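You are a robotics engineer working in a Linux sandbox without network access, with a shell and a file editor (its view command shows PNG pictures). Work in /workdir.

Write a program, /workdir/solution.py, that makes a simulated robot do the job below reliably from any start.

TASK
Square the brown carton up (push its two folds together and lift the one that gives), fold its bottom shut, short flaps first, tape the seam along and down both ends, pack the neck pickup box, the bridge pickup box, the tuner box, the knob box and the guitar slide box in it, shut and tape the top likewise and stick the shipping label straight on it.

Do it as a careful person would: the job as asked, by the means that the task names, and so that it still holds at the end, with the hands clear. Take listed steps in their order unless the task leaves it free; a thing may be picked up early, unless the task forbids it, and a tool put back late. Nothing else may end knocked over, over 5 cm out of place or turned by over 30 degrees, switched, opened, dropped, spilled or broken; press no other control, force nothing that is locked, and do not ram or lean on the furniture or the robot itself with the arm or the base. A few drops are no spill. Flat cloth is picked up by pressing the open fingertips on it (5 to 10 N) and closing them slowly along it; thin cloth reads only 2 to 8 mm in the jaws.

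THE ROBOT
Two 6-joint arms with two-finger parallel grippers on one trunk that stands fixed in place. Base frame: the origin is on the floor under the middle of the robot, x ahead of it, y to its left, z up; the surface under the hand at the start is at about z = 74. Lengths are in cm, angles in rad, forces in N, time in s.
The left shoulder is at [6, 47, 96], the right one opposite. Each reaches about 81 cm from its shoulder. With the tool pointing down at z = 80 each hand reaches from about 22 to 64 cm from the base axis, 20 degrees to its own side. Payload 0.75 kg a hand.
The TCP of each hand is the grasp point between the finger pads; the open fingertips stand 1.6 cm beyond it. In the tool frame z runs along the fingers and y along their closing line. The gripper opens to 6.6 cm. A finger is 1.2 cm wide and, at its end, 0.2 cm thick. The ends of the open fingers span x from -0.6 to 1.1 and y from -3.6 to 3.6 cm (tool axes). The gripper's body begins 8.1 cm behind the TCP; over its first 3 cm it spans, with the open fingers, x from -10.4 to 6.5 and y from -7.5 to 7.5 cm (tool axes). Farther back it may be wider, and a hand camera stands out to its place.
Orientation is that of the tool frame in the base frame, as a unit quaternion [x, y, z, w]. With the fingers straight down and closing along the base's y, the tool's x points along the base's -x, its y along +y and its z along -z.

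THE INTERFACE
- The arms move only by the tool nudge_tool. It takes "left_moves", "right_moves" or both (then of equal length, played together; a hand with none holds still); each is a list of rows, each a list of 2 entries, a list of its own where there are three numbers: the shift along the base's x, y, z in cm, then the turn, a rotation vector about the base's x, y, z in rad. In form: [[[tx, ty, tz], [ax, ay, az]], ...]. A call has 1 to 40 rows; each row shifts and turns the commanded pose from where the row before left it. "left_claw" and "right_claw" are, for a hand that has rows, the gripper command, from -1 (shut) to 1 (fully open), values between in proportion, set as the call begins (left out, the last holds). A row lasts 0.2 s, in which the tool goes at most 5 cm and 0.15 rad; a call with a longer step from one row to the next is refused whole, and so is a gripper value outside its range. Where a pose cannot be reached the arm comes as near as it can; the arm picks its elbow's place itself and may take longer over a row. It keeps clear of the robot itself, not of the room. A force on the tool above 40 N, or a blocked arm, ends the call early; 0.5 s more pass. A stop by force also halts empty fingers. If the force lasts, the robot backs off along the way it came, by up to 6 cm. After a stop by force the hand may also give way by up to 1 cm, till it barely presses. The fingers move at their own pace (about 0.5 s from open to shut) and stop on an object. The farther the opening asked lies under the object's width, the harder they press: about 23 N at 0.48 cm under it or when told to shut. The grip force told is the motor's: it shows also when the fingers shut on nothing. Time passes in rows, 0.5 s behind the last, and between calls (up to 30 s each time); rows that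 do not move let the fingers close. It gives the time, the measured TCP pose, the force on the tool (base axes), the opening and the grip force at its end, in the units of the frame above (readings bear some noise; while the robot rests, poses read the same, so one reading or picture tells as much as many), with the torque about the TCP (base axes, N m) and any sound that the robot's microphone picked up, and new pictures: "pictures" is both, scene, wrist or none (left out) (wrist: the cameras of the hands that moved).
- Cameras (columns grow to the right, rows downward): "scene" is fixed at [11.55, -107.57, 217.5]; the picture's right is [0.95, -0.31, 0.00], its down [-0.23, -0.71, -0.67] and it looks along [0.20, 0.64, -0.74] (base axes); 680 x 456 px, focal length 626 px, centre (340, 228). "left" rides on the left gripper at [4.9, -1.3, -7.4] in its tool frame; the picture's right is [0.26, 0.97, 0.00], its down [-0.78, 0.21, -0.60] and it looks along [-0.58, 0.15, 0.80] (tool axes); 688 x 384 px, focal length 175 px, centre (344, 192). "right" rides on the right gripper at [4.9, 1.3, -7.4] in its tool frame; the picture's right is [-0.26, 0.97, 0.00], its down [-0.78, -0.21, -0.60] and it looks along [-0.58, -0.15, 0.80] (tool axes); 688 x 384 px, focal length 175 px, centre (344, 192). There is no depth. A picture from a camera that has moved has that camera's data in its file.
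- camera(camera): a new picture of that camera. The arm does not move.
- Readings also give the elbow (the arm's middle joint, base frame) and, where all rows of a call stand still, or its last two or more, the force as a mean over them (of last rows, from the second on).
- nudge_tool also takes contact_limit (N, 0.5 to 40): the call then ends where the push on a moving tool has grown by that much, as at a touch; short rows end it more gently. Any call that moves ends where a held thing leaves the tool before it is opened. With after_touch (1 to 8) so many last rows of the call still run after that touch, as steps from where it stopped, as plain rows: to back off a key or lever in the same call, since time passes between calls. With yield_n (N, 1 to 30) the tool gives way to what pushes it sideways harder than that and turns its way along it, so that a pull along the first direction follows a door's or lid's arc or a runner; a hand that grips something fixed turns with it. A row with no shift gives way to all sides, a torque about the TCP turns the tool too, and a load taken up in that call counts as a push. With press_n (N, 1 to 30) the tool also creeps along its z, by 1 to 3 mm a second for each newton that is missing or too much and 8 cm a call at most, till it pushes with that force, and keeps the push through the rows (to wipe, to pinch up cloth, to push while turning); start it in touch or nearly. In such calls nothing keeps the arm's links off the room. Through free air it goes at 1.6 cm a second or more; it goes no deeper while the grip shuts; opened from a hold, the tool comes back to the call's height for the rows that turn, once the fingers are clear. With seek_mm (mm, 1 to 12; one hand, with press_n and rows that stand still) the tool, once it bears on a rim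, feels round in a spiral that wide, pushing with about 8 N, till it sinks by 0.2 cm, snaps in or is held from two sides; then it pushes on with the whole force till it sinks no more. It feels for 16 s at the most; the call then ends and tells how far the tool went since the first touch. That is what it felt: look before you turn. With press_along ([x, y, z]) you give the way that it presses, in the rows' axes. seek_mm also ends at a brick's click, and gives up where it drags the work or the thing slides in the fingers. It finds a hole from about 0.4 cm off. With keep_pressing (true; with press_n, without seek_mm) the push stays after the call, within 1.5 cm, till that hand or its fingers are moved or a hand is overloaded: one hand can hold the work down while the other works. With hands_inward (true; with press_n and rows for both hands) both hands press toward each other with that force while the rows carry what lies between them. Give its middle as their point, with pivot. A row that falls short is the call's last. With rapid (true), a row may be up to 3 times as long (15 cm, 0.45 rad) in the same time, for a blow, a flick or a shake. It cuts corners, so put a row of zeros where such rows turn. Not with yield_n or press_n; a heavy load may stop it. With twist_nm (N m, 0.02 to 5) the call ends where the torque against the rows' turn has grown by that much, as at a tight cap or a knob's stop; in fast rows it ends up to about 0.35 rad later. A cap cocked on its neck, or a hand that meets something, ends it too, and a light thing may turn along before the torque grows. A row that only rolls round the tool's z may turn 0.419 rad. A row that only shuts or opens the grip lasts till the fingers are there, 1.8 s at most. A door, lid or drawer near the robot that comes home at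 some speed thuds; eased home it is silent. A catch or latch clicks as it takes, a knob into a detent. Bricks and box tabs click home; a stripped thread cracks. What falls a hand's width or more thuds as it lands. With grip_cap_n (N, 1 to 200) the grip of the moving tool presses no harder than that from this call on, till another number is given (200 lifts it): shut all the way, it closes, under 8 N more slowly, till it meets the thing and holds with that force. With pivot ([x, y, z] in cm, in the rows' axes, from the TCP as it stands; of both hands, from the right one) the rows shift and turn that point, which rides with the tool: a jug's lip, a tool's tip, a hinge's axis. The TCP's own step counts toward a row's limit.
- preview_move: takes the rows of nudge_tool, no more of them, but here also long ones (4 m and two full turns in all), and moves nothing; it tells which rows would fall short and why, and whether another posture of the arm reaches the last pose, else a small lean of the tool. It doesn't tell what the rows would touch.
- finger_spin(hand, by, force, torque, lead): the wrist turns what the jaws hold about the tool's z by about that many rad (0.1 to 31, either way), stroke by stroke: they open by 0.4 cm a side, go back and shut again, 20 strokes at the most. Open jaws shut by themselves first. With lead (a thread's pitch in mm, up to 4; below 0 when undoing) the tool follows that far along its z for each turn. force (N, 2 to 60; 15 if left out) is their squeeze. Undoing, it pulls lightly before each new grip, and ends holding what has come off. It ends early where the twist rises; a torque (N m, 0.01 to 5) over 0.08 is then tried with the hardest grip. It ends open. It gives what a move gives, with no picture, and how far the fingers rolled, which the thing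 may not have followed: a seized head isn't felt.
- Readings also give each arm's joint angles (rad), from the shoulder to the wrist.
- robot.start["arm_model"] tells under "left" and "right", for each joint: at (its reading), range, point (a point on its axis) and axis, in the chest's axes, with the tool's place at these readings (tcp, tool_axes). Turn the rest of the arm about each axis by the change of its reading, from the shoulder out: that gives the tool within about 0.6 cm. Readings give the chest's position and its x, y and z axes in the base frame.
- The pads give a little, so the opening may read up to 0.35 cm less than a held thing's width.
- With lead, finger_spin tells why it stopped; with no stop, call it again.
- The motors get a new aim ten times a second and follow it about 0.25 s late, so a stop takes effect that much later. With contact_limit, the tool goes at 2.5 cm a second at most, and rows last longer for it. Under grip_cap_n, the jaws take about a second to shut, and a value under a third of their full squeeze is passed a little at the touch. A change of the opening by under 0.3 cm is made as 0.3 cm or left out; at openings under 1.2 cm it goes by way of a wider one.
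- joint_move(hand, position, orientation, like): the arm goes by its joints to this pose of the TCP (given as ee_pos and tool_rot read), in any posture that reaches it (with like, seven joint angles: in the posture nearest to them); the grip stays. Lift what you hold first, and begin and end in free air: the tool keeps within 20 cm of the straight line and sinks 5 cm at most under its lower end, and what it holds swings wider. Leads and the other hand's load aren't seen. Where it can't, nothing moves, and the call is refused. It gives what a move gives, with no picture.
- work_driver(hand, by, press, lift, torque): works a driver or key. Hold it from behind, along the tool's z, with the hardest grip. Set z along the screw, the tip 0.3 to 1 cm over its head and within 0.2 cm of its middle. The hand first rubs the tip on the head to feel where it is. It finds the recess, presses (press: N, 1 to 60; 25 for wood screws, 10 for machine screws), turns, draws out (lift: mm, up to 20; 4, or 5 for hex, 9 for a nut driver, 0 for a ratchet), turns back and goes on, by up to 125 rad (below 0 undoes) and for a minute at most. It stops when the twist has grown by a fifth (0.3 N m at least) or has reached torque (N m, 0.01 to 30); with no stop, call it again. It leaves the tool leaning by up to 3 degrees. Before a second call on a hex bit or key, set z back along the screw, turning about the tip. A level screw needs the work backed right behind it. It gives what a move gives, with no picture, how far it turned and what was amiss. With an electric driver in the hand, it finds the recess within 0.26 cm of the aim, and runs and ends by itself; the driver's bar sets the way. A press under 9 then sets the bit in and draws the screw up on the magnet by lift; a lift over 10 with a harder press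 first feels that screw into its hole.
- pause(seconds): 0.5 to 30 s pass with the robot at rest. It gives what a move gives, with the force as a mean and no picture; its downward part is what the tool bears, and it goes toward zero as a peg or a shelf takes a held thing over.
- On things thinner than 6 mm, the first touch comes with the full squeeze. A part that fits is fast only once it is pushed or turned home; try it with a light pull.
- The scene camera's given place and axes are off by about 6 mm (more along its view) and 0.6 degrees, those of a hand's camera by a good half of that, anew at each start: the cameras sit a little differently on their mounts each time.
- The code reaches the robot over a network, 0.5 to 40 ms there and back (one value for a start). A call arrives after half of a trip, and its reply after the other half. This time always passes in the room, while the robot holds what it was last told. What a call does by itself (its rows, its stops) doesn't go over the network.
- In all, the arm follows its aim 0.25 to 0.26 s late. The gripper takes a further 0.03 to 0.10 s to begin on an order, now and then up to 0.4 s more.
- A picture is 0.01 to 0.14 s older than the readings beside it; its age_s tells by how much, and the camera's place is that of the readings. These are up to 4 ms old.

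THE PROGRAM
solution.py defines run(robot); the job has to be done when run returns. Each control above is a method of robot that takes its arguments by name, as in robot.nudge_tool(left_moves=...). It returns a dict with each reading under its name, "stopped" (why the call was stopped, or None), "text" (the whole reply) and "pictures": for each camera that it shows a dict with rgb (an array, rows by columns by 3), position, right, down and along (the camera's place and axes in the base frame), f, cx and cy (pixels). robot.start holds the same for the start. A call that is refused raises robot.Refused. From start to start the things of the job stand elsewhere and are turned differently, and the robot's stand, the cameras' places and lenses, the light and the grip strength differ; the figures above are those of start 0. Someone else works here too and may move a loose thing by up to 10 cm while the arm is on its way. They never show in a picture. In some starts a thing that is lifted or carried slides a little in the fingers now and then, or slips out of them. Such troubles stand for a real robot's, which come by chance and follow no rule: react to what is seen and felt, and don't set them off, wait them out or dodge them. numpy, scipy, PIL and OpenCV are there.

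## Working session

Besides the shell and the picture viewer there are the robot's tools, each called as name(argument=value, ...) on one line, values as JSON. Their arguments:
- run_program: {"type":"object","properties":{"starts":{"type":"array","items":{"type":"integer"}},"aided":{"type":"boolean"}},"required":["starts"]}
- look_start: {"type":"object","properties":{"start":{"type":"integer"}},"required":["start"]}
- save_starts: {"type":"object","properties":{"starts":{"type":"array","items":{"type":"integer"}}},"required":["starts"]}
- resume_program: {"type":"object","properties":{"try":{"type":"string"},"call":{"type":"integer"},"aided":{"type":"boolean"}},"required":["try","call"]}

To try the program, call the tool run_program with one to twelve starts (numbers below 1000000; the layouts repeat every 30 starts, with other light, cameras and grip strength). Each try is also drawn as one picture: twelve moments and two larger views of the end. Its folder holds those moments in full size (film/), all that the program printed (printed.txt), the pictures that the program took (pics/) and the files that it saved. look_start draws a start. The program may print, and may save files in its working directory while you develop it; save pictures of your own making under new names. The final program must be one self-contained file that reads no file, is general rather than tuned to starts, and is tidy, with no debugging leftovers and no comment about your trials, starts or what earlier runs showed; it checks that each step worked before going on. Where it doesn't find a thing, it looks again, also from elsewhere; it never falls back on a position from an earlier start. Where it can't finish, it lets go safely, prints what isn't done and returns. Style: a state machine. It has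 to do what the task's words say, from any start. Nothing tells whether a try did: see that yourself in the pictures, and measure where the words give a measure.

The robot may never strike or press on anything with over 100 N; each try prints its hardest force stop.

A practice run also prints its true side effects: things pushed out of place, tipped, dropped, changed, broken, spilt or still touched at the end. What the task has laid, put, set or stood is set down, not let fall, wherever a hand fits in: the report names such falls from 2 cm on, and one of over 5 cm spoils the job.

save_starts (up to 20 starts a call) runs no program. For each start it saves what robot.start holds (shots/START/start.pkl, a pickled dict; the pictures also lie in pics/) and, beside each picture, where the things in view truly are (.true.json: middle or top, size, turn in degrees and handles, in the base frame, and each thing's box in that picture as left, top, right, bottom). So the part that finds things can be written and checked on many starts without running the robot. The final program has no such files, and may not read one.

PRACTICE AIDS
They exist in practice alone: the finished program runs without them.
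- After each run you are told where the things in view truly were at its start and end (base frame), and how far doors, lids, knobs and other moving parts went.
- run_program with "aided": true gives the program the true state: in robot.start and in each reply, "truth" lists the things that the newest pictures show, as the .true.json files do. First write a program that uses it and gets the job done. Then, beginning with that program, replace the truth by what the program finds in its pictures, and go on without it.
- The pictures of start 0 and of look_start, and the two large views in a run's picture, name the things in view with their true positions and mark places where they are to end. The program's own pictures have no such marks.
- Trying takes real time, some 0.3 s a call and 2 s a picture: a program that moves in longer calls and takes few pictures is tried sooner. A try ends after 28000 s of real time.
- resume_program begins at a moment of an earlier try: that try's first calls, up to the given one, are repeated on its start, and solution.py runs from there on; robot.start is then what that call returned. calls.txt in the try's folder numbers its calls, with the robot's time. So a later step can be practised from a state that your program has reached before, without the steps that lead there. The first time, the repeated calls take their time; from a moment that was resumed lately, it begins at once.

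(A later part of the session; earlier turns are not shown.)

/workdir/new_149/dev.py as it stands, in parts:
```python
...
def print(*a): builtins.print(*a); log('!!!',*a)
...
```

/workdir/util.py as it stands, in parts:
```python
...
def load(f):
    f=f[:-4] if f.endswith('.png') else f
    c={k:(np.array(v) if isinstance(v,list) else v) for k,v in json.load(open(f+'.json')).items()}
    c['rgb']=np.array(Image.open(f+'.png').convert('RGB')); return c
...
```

View /workdir/v.png

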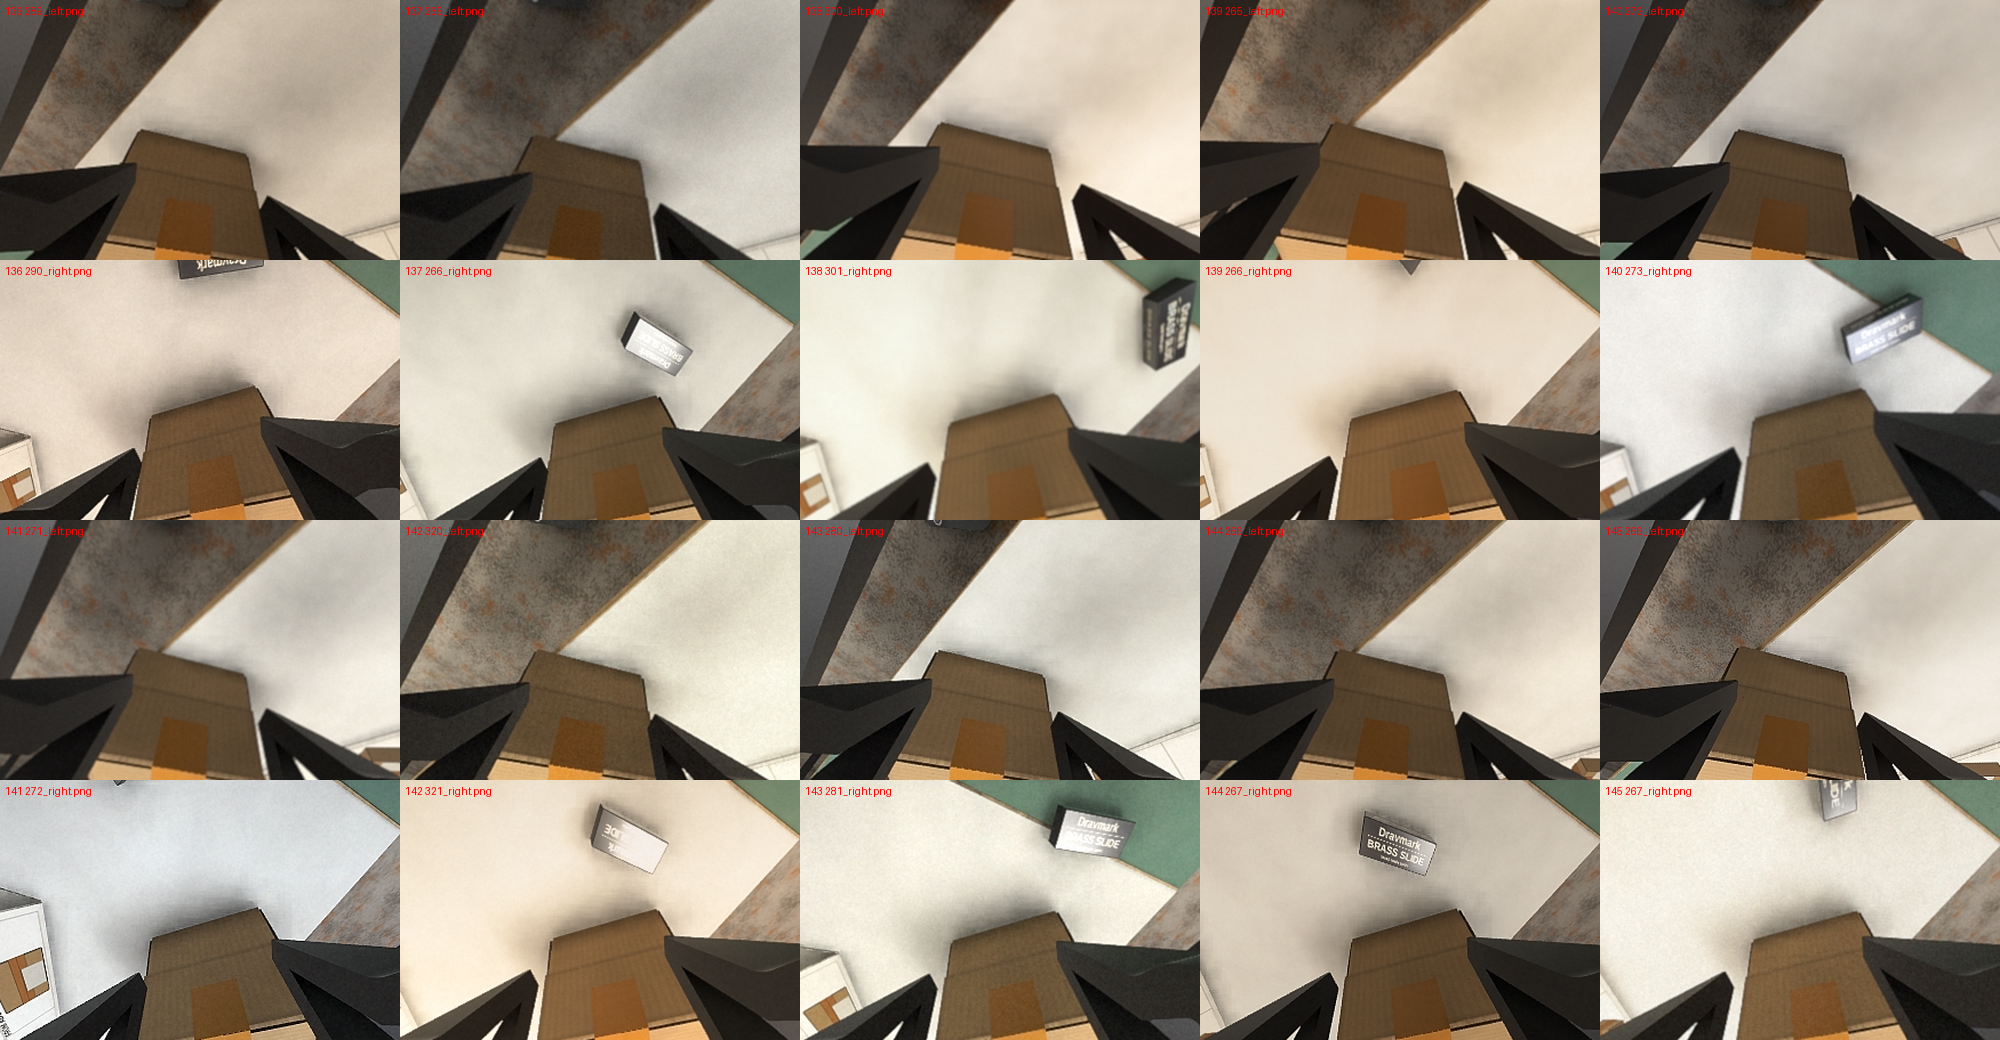

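View /workdir/v2.png

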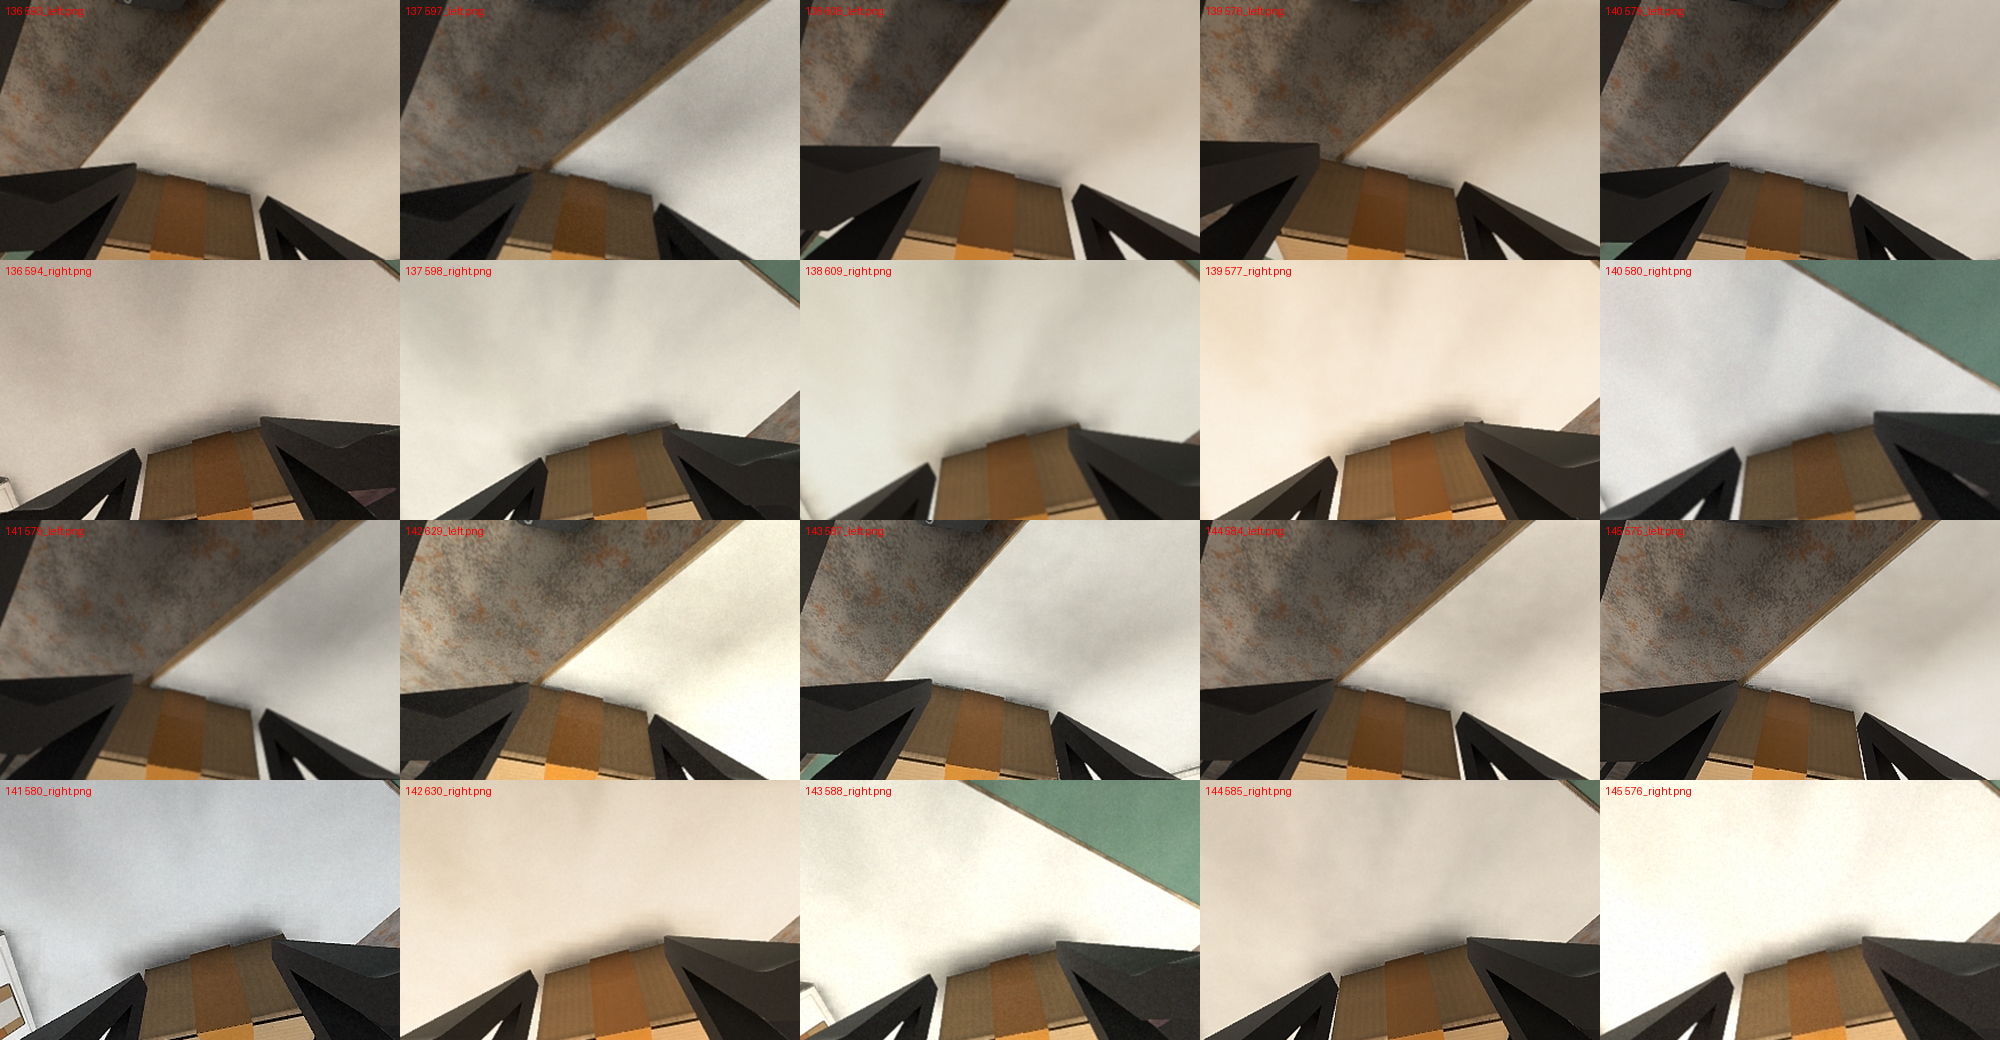

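```bash
cd /workdir && python3 - <<'E'
import glob,json,numpy as np
from PIL import Image,ImageDraw
def data(f):
    d=json.load(open(f)); return np.r_[d['position'],30*np.array(d['along'])]
def nearest(s,cam,ref):
    r=data(f'runs/149_start136/pics/{ref}_{cam}.json'); fs=[f for f in glob.glob(f'runs/149_start{s}/pics/*_{cam}.json') if abs(int(f.split('/')[-1][:3])-ref)<45]
    return min(fs,key=lambda f:np.linalg.norm(data(f)-r)).replace('.json','.png')
W=Image.new('RGB',(5*400,4*260))
for i,s in enumerate(range(136,146)):
    for j,(cam,ref,box) in enumerate((('left',289,(170,156,520,384)),('left',459,(170,100,520,328)))):
        f=nearest(s,cam,ref); im=Image.open(f).convert('RGB').crop(box).resize((400,260),Image.LANCZOS)
        ImageDraw.Draw(im).text((5,5),f'{s} '+f.split('/')[-1],fill='red'); W.paste(im,(400*(i%5),260*(2*(i//5)+j)))
W.save('v.png')
E
ls runs/149_start141/pics | grep png | awk -F_ '$1>495 && $1<560' | tr '\n' ' '; awk '$1>495 && $1<530' runs/149_start141/calls.txt | tr '\n' '|'
```

```text
499_left.png 500_right.png 501_scene.png 507_scene.png 508_left.png 513_scene.png 514_left.png 516_scene.png 517_right.png 519_scene.png 520_right.png 526_left.png 527_right.png 528_scene.png 531_left.png 532_right.png 533_scene.png 540_left.png 541_right.png 542_scene.png 547_left.png 548_right.png 549_scene.png 496 799.6 s nudge_tool|497 801.6 s nudge_tool|498 803.3 s nudge_tool|499 805.0 s nudge_tool|500 810.4 s nudge_tool|501 810.4 s camera|502 810.4 s camera|503 810.5 s camera|504 812.4 s nudge_tool|505 813.2 s nudge_tool|506 813.2 s camera|507 813.2 s camera|508 813.3 s camera|509 814.8 s nudge_tool|510 815.5 s nudge_tool|511 816.3 s nudge_tool|512 820.0 s nudge_tool|513 822.5 s nudge_tool|514 830.9 s nudge_tool|515 830.9 s camera|516 831.0 s camera|517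 831.0 s camera|518 832.8 s nudge_tool|519 834.9 s nudge_tool|520 841.8 s nudge_tool|521 845.0 s nudge_tool|522 845.0 s camera|523 845.0 s camera|524 845.1 s camera|525 846.3 s nudge_tool|526 847.0 s nudge_tool|527 849.9 s nudge_tool|528 858.5 s nudge_tool|529 862.0 s nudge_tool|
```

View /workdir/v.png

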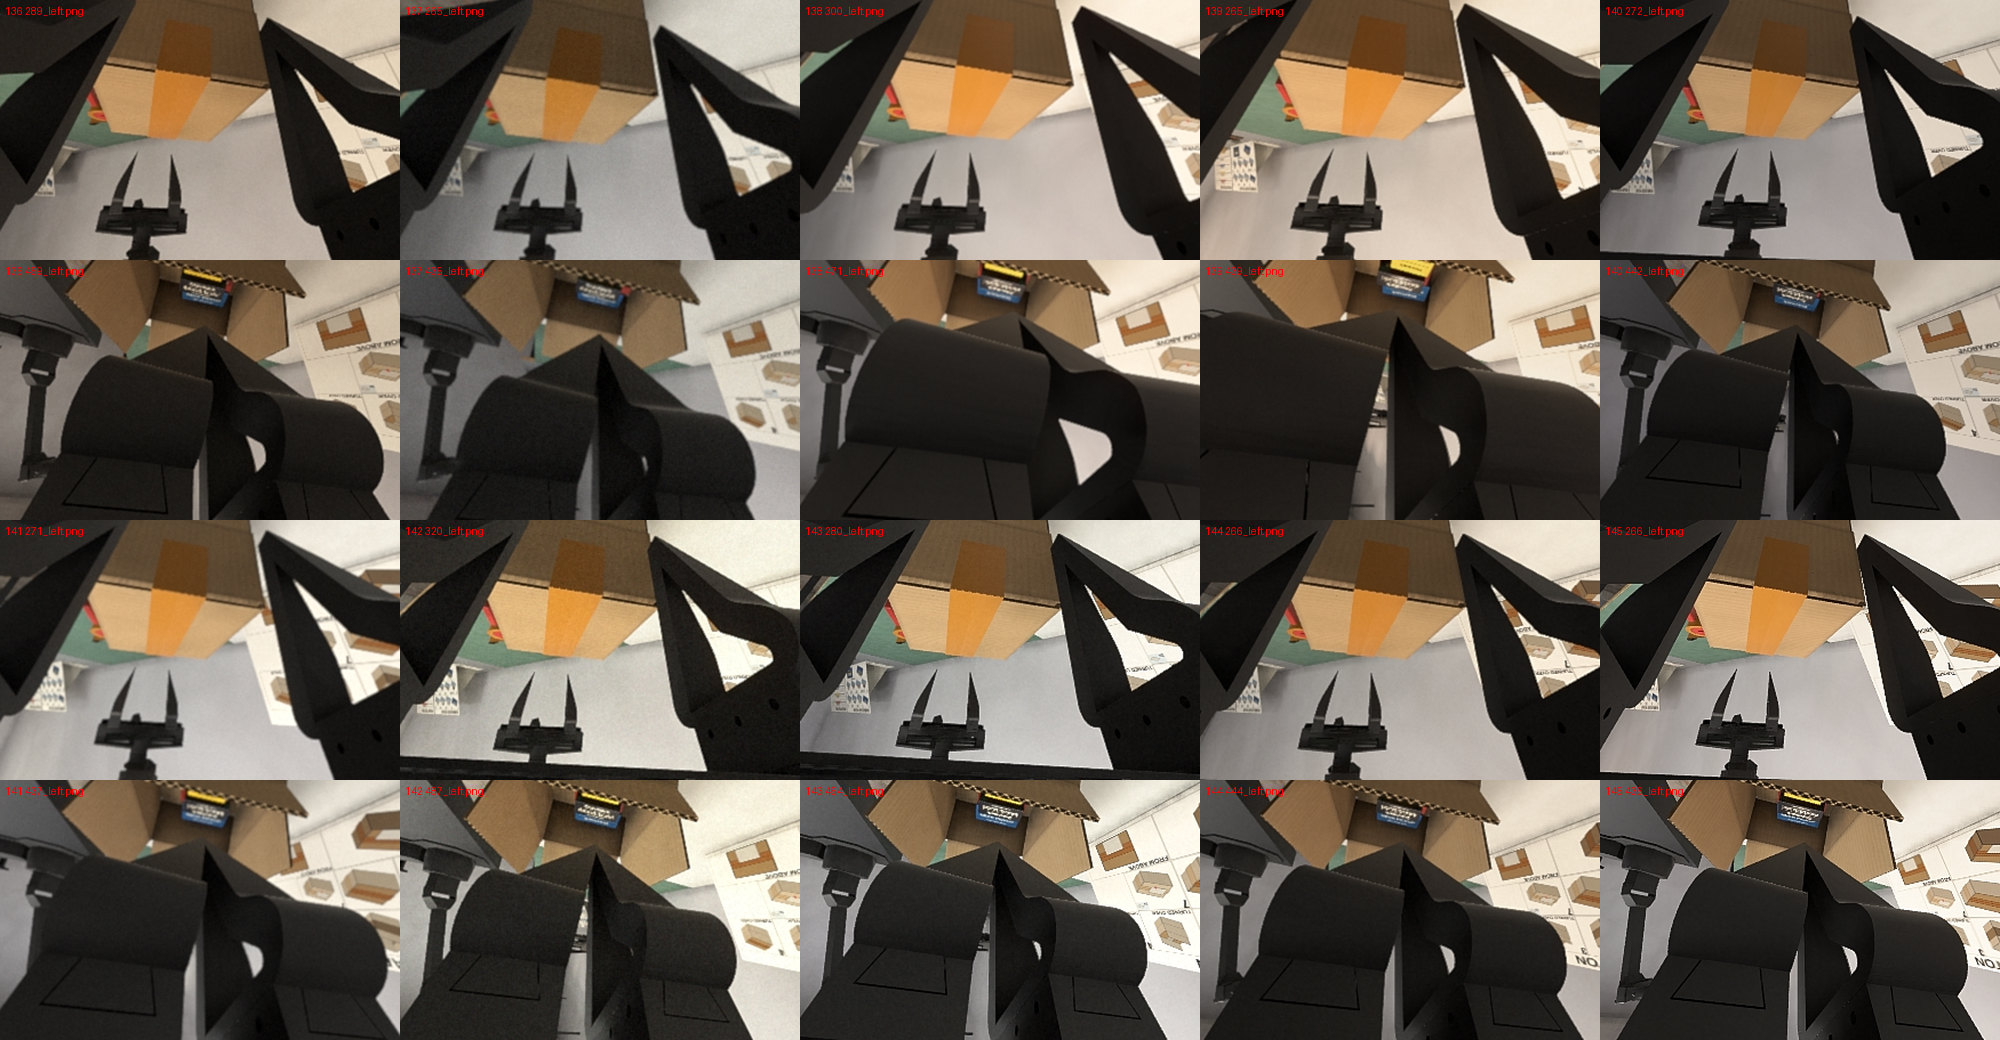

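```bash
cd /workdir && python3 - <<'E'
import glob,json,numpy as np
from PIL import Image,ImageDraw
def data(f):
    d=json.load(open(f)); return np.r_[d['position'],30*np.array(d['along'])]
def nearest(s,cam,ref):
    r=data(f'runs/149_start136/pics/{ref}_{cam}.json'); fs=[f for f in glob.glob(f'runs/149_start{s}/pics/*_{cam}.json') if abs(int(f.split('/')[-1][:3])-ref)<45]
    return min(fs,key=lambda f:np.linalg.norm(data(f)-r)).replace('.json','.png')
W=Image.new('RGB',(5*400,3*360))
for i,s in enumerate(range(136,146)):
    n=int(nearest(s,'left',459).split('/')[-1][:3]); fs=[f for f in sorted(glob.glob(f'runs/149_start{s}/pics/*_scene.png')) if int(f.split('/')[-1][:3])<n]
    f=fs[-1]; d=json.load(open(f.replace('.png','.json'))); v=np.array((41,0,80))-d['position']; z=v@d['along']; x,y=d['cx']+d['f']*(v@d['right'])/z,d['cy']+d['f']*(v@d['down'])/z
    im=Image.open(f).convert('RGB').crop((int(x-70),int(y-70),int(x+70),int(y+56))).resize((400,360),Image.LANCZOS)
    ImageDraw.Draw(im).text((5,5),f'{s} '+f.split('/')[-1],fill='red'); W.paste(im,(400*(i%5),360*(i//5)))
fs=[f for f in sorted(glob.glob('runs/149_start141/pics/*.png')) if 470<int(f.split('/')[-1][:3])<521]; print([f.split('/')[-1] for f in fs])
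for i,n in enumerate(('485','488','501','507','516')):
    f=min([f for f in fs if 'scene' in f],key=lambda f:abs(int(f.split('/')[-1][:3])-int(n))); im=Image.open(f).convert('RGB').crop((230,150,570,456)).resize((400,360)); ImageDraw.Draw(im).text((5,5),'141 '+f.split('/')[-1],fill='red'); W.paste(im,(400*i,720))
W.save('v.png')
E
```

```text
['472_left.png', '473_right.png', '474_scene.png', '479_left.png', '480_right.png', '481_scene.png', '482_left.png', '483_right.png', '484_scene.png', '490_left.png', '491_right.png', '492_scene.png', '499_left.png', '500_right.png', '501_scene.png', '507_scene.png', '508_left.png', '513_scene.png', '514_left.png', '516_scene.png', '517_right.png', '519_scene.png', '520_right.png']
```

View /workdir/v.png

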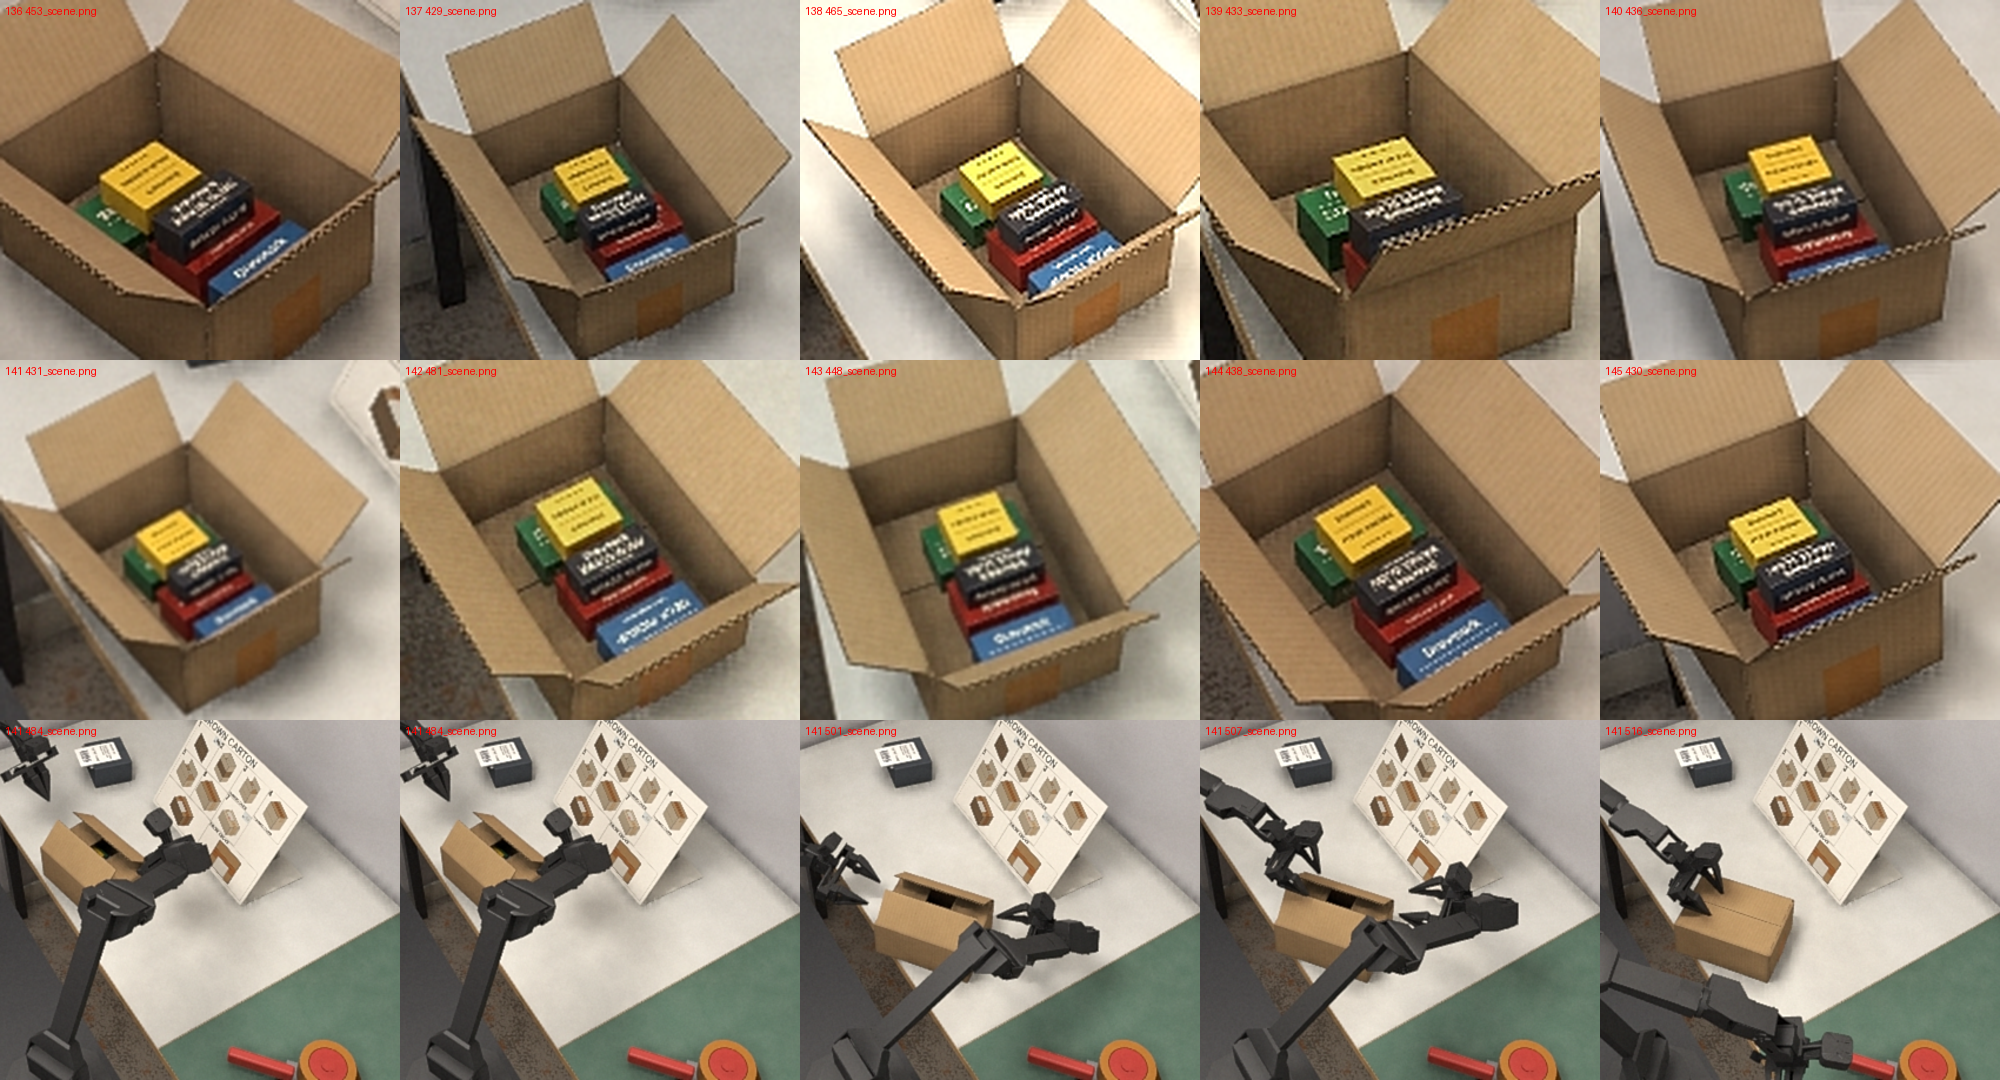

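```bash
cd /workdir && awk '$1>528 && $1<580 {printf "%s:%s%s ",$1,$2,($4=="camera"?"c":"")}' runs/149_start141/calls.txt; echo; ls runs/149_start141/pics | grep png | awk -F_ '$1>545 && $1<600' | tr '\n' ' '; python3 - <<'E'
import glob
from PIL import Image,ImageDraw
fs=[f for f in sorted(glob.glob('/workdir/runs/149_start141/pics/*_scene.png')) if 545<int(f.split('/')[-1][:3])<600][:6]
W=Image.new('RGB',(3*600,2*420))
for i,f in enumerate(fs):
    im=Image.open(f).convert('RGB').crop((180,106,680,456)).resize((600,420)); ImageDraw.Draw(im).text((5,5),f.split('/')[-1],fill='red'); W.paste(im,(600*(i%3),420*(i//3)))
W.save('/workdir/v.png')
E
```

```text
529:862.0 530:865.1 531:866.7 532:875.2 533:876.4 534:877.3 535:881.0 536:884.0 537:885.3 538:889.1 539:894.4 540:896.5 541:902.1 542:904.8 543:906.3 544:907.8 545:908.6 546:909.3 547:913.2 548:919.4 549:919.4c 550:919.5c 551:919.5c 552:927.0 553:927.1c 554:927.1c 555:927.2c 556:928.9 557:928.9c 558:929.0c 559:929.0c 560:930.9 561:932.6 562:934.4 563:936.7 564:937.9 565:938.0c 566:938.0c 567:938.0c 568:939.1 569:940.8 570:942.0 571:947.7 572:948.7 573:950.6 574:950.6c 575:950.7c 576:950.7c 577:952.5 578:958.2 579:958.2c 
547_left.png 548_right.png 549_scene.png 575_left.png 576_right.png 577_scene.png 579_left.png 580_right.png 581_scene.png 583_left.png 584_right.png 585_scene.png 591_left.png 592_right.png 593_scene.png 
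```

View /workdir/v.png

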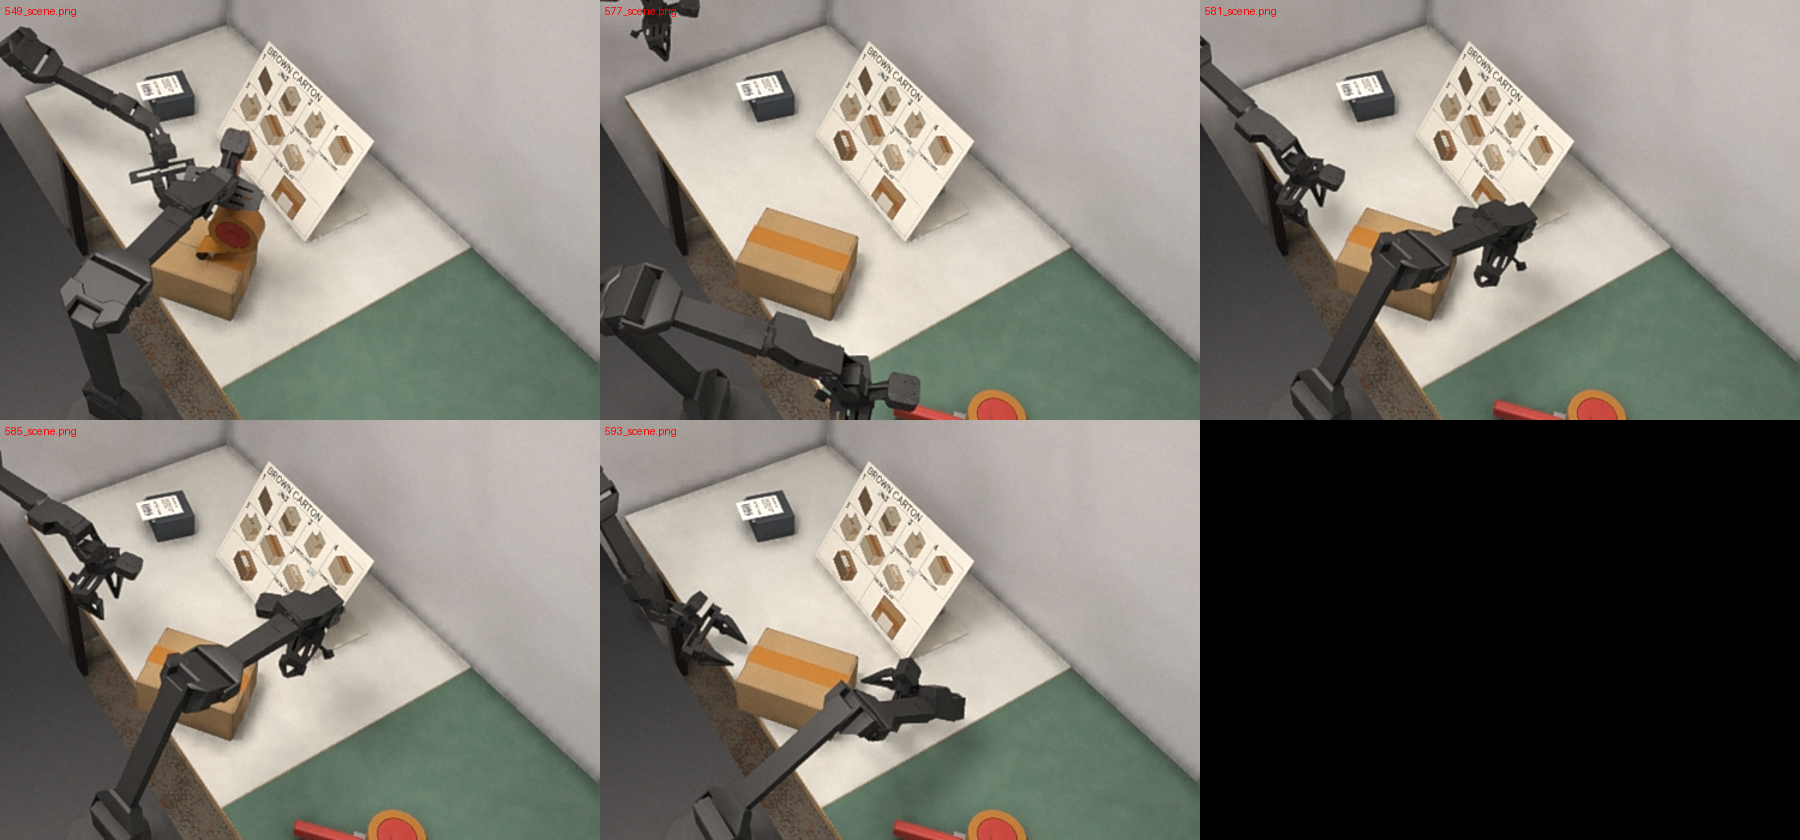

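```bash
cd /workdir && cat new/handle.py
```

```text
# ---------------------------------------------------------------- moving the gun and the boxes

PARK = Pose((52, -64, TABLE + 2.9), Rz(-50))
PITCH = 8


class Handling(Eyes):
    """Picks things up and sets them down. `load` is the hand that holds something, and how to set that down."""
    load = grasp = gun_home = None

    def take_gun(self, grasps, bound_for):
        """Grips the gun with that one of the `grasps` which leaves the arm freest here and where the gun is bound for."""
        def ease(grasp):
            holds = [pose @ grasp + UP * z for pose in (self.gun.pose, bound_for) for z in (0, 10)]
            postures = map(self.right.solve, holds)
            return min(.3, *[-1 if q is None else min(self.right.margin(p), q[4]) for p, q in zip(holds, postures)])

        def hover(pose):
            self.grasp = max(grasps, key=ease)
            self.travel(87, right=pose @ self.grasp + UP * 4.5, right_claw=claw(5))
        self.find(self.gun, 'right')
        hold = self.close_on(self.gun, hover, 'right') @ self.grasp
        self.gun_home = self.gun_home or self.gun.pose
        self.gun.tumbled = True
        self.reach(right=[hold + UP * 3.5, hold], step=1)
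        self.clamp('right', 1.5, 3, self.gun.name)
        self.load = 'right', lambda: self.lay_gun(PARK)
        self.move(right=[hold + UP * 2, hold + UP * 7], step=1.5, holding=True)

    def lay_gun(self, spot):
        hold = spot @ self.grasp
        self.travel(84, right=hold + UP * 2, holding=True)
        self.press('right', 5, rows=16)
        self.grip(right=5)
        self.load, self.gun.pose, self.gun.tumbled = None, spot, False
        self.move(right=self.right.goal + UP * 7)

    def move_gun(self, spot):
        self.take_gun([Pose((-4.7, -1.78, .3), tool(0, tilt)) for tilt in (35, 28, 42, 20, 50, 12)], spot)
        self.lay_gun(spot)
        shift, turn = self.spot(self.gun, 'scene', 'right').gap(spot)
        self.rest('right')
        if shift > 3 or turn > .25:
            raise Failed('the tape gun is not where it should lie')

    def plan_grasp(self, item):
        """The plainest untried grasp of a box that is in reach and clear of the rest: the tool pose in the box's frame.

        A skewed grasp reaches farther; the closing fingers turn the box into line.
        """
        arm, height, obstacles = self.arm[item.hand], item.size[2], self.obstacles(item)
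        least, best, out = np.inf, None, heading(item.pose.p - arm.shoulder)
        for skew, turn in product((0, -12, 12, -22, 22), (0, 180, 90, 270)):
            length, width = item.size[:2][::-1 if turn % 180 else 1]
            twist, points = abs(wrap(item.pose.yaw + turn - out)), hand_points(min(6.6, width + 2))
            if twist > 135 or width > 5.7 or skew and best:
                continue
            for along, pitch, lean in product(np.linspace(-1, 1, 5) * (length / 2 - 1.9), (8, 2, 14, -4, 20, -12, 32, 45),
                                              sorted(range(-30, 31, 6), key=abs)):
                cost = twist / 60 + 2 * (width > length) + along ** 2 / 2 + ((pitch - PITCH) / 6) ** 2 + (lean / 8) ** 2
                if cost > least:
                    continue
                depth = .1 + abs(lean) / 40 + abs(pitch - PITCH) / 50
                grasp = Pose(R=Rz(turn)) @ Pose((along, 0, height / 2 - depth), Rz(skew) @ Rx(lean) @ tool(0, pitch))
                grasp += UP * max(0, .35 - height / 2 - grasp(points)[:, 2].min())
                hold, bite = item.pose @ grasp, height / 2 - grasp(TIP)[2] - width / 2 * np.tan(np.radians(abs(lean)))
                if bite < .6 or min(map(arm.margin, (hold, hold + UP * 4, back_off(hold, 8)))) < (.05 if skew else .08):
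                    continue
                cost += 30 * max(0, 1.4 - clearance(np.vstack([back_off(hold, by)(points) for by in (0, 2, 4)]), obstacles)) ** 2
                cost += sum(8 * max(0, 1 - hold.gap(other)[1] / .4) for other in item.tried)
                if cost < least:
                    least, best = cost, grasp
        if not best:
            raise Failed('the %s is out of reach' % item.name)
        return best

    def span(self, item):
        """The width of a box between the fingers."""
        return item.size[np.abs(self.grasp.R[:2, 1]).argmax()]

    def pick(self, item):
        """Takes a box off the table."""
        hand, arm = item.hand, self.arm[item.hand]

        def hover(pose):
            self.grasp = self.plan_grasp(item)
            opening = {hand + '_claw': claw(self.span(item) + 2)}
            self.travel(94 if self.carton else 87, **{hand: back_off(pose @ self.grasp, 8)}, **opening)
            self.reach(**{hand: back_off(pose @ self.grasp, 4.2)}, step=1.5)
        if item.tumbled:
            self.find(item, hand)
        origin = self.close_on(item, hover, hand)
        self.grasp = self.plan_grasp(item)
        hold = origin @ self.grasp
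        if hold.gap(arm.goal)[1] > .3:
            hover(origin)
        self.reach(**{hand: back_off(hold, 3.5)}, step=1.5)
        if self.spot(item, 'scene', hand).gap(origin)[0] > 1.5:
            raise Failed('the %s has moved' % item.name)
        item.tried.append(hold)
        self.move(**{hand: hold}, step=1)
        self.clamp(hand, self.span(item) - .8, self.span(item) + .9, item.name)
        self.load, item.tumbled, item.tried = (hand, lambda: self.set_down(item, origin)), True, []
        self.move(**{hand: [hold + UP * 1.5, back_off(hold, 6)]}, holding=True)

    def set_down(self, item, spot):
        hand, end = item.hand, spot @ self.grasp
        self.travel(94 if self.carton else 88, **{hand: end + UP * 4}, holding=True)
        self.move(**{hand: end + UP * .8}, holding=True)
        self.press(hand, 5, rows=6)
        self.grip(**{hand: self.span(item) + 1.6})
        self.load, item.pose = None, spot
        self.move(**{hand: [back_off(end, 4), back_off(end, 6) + UP * 5]})

    def free_spot(self, item, inner, shunned=None):
        """The nearest free spot for the held box: in easy reach, at least `inner` cm to its side, off the `shunned` points."""
        arm, side, obstacles = self.arm[item.hand], SIDE[item.hand], self.obstacles(item)
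        points, view = hand_points(min(6.6, self.span(item) + 2)), self.look('scene')[0]
        least, best = np.inf, None
        for x, y, turn in grid((36, inner, -60), (60, 56, 60), 13):
            p = vec(x, y * side, item.pose.p[2])
            spot = Pose(p, Rz(heading(p - arm.shoulder) + turn - heading(-self.grasp.R[:, 0])))
            cost = np.linalg.norm(p - item.pose.p) / 10 + (turn / 40) ** 2 + max(0, np.linalg.norm((p - arm.shoulder)[:2]) - 53)
            if cost > least or (item.corners(spot)[:, 1] * side).min() < inner or arm.margin(spot @ self.grasp + UP * 4) < .08:
                continue
            swept = np.vstack([back_off(spot @ self.grasp, by)(points) for by in (0, 4)])
            cost += 10 * max(0, 3 - clearance(item.corners(spot, 4), obstacles)) + 30 * max(0, 1.4 - clearance(swept, obstacles))
            cost += 0 if shunned is None else 10 * max(0, 2.5 - clearance(shunned, [(spot, item.size)]))
            cost += (view.at(item.corners(spot, 4) * (1, 1, 0) + TABLE * UP).mean(1) < -1.1).sum() / 4
            if cost < least:
                least, best = cost, spot
        if not best:
            raise Failed('there is no room for the %s' % item.name)
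        return best

    def move_aside(self, item, inner, shunned):
        self.pick(item)
        self.set_down(item, self.free_spot(item, inner, shunned))
        self.spot(item, 'scene', item.hand)
        item.tumbled = False
        self.rest(item.hand)
```

```bash
cd /workdir && cmp solution.py runs/149_start136/solution.py && echo same; grep -n -i -E "open\(|pickle|truth|\bstart [0-9]|trial|earlier|debug|TODO|print\(|^import|^from|#" solution.py | cut -c1-150; sed -n 1,25p solution.py
```

```text
same
1:import re
2:from collections import Counter
3:from contextlib import suppress
4:from functools import partial
5:from itertools import product
7:import numpy as np
8:import cv2
9:from scipy.linalg import block_diag
10:from scipy.ndimage import gaussian_filter1d, maximum_filter1d, minimum_filter1d, uniform_filter1d
11:from scipy.spatial.transform import Rotation
19:# ---------------------------------------------------------------- geometry
125:# ---------------------------------------------------------------- the arms
447:# ---------------------------------------------------------------- seeing
451:# Per colour: the hue and its tolerance (degrees in the plane of log R/G and log B/G), and the least saturation.
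525:# A shape is an array of flat faces. A face is four rows: its middle, two half axes, and (colour, roundness, 0).
772:    The pattern is made of rectangles (x, y, length, width, weight), the later ones over the earlier.
822:# ---------------------------------------------------------------- the things
1173:# ---------------------------------------------------------------- moving the gun and the boxes
1316:# ---------------------------------------------------------------- squaring the carton and standing it up
1454:# ---------------------------------------------------------------- folding the flaps
1614:# ---------------------------------------------------------------- carrying the carton
1696:# ---------------------------------------------------------------- taping
1814:# ---------------------------------------------------------------- packing and labelling
1923:# ---------------------------------------------------------------- the state machine
1940:                print('%s: %s' % (self.state, why))
1944:                    print('Not done:', ', '.join(self.STATES[self.STATES.index(self.state):-1]))
2116:            print('Not done well: the label lies %.0f degrees askew' % abs(label[2]))
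import re
from collections import Counter
from contextlib import suppress
from functools import partial
from itertools import product

import numpy as np
import cv2
from scipy.linalg import block_diag
from scipy.ndimage import gaussian_filter1d, maximum_filter1d, minimum_filter1d, uniform_filter1d
from scipy.spatial.transform import Rotation

HANDS = ('left', 'right')
SIDE = {'left': 1, 'right': -1}
UP = np.array([0., 0., 1.])
TABLE = 74.0


# ---------------------------------------------------------------- geometry

def rot(v):
    return cv2.Rodrigues(np.array(v, float))[0]


def rotvec(R):
```

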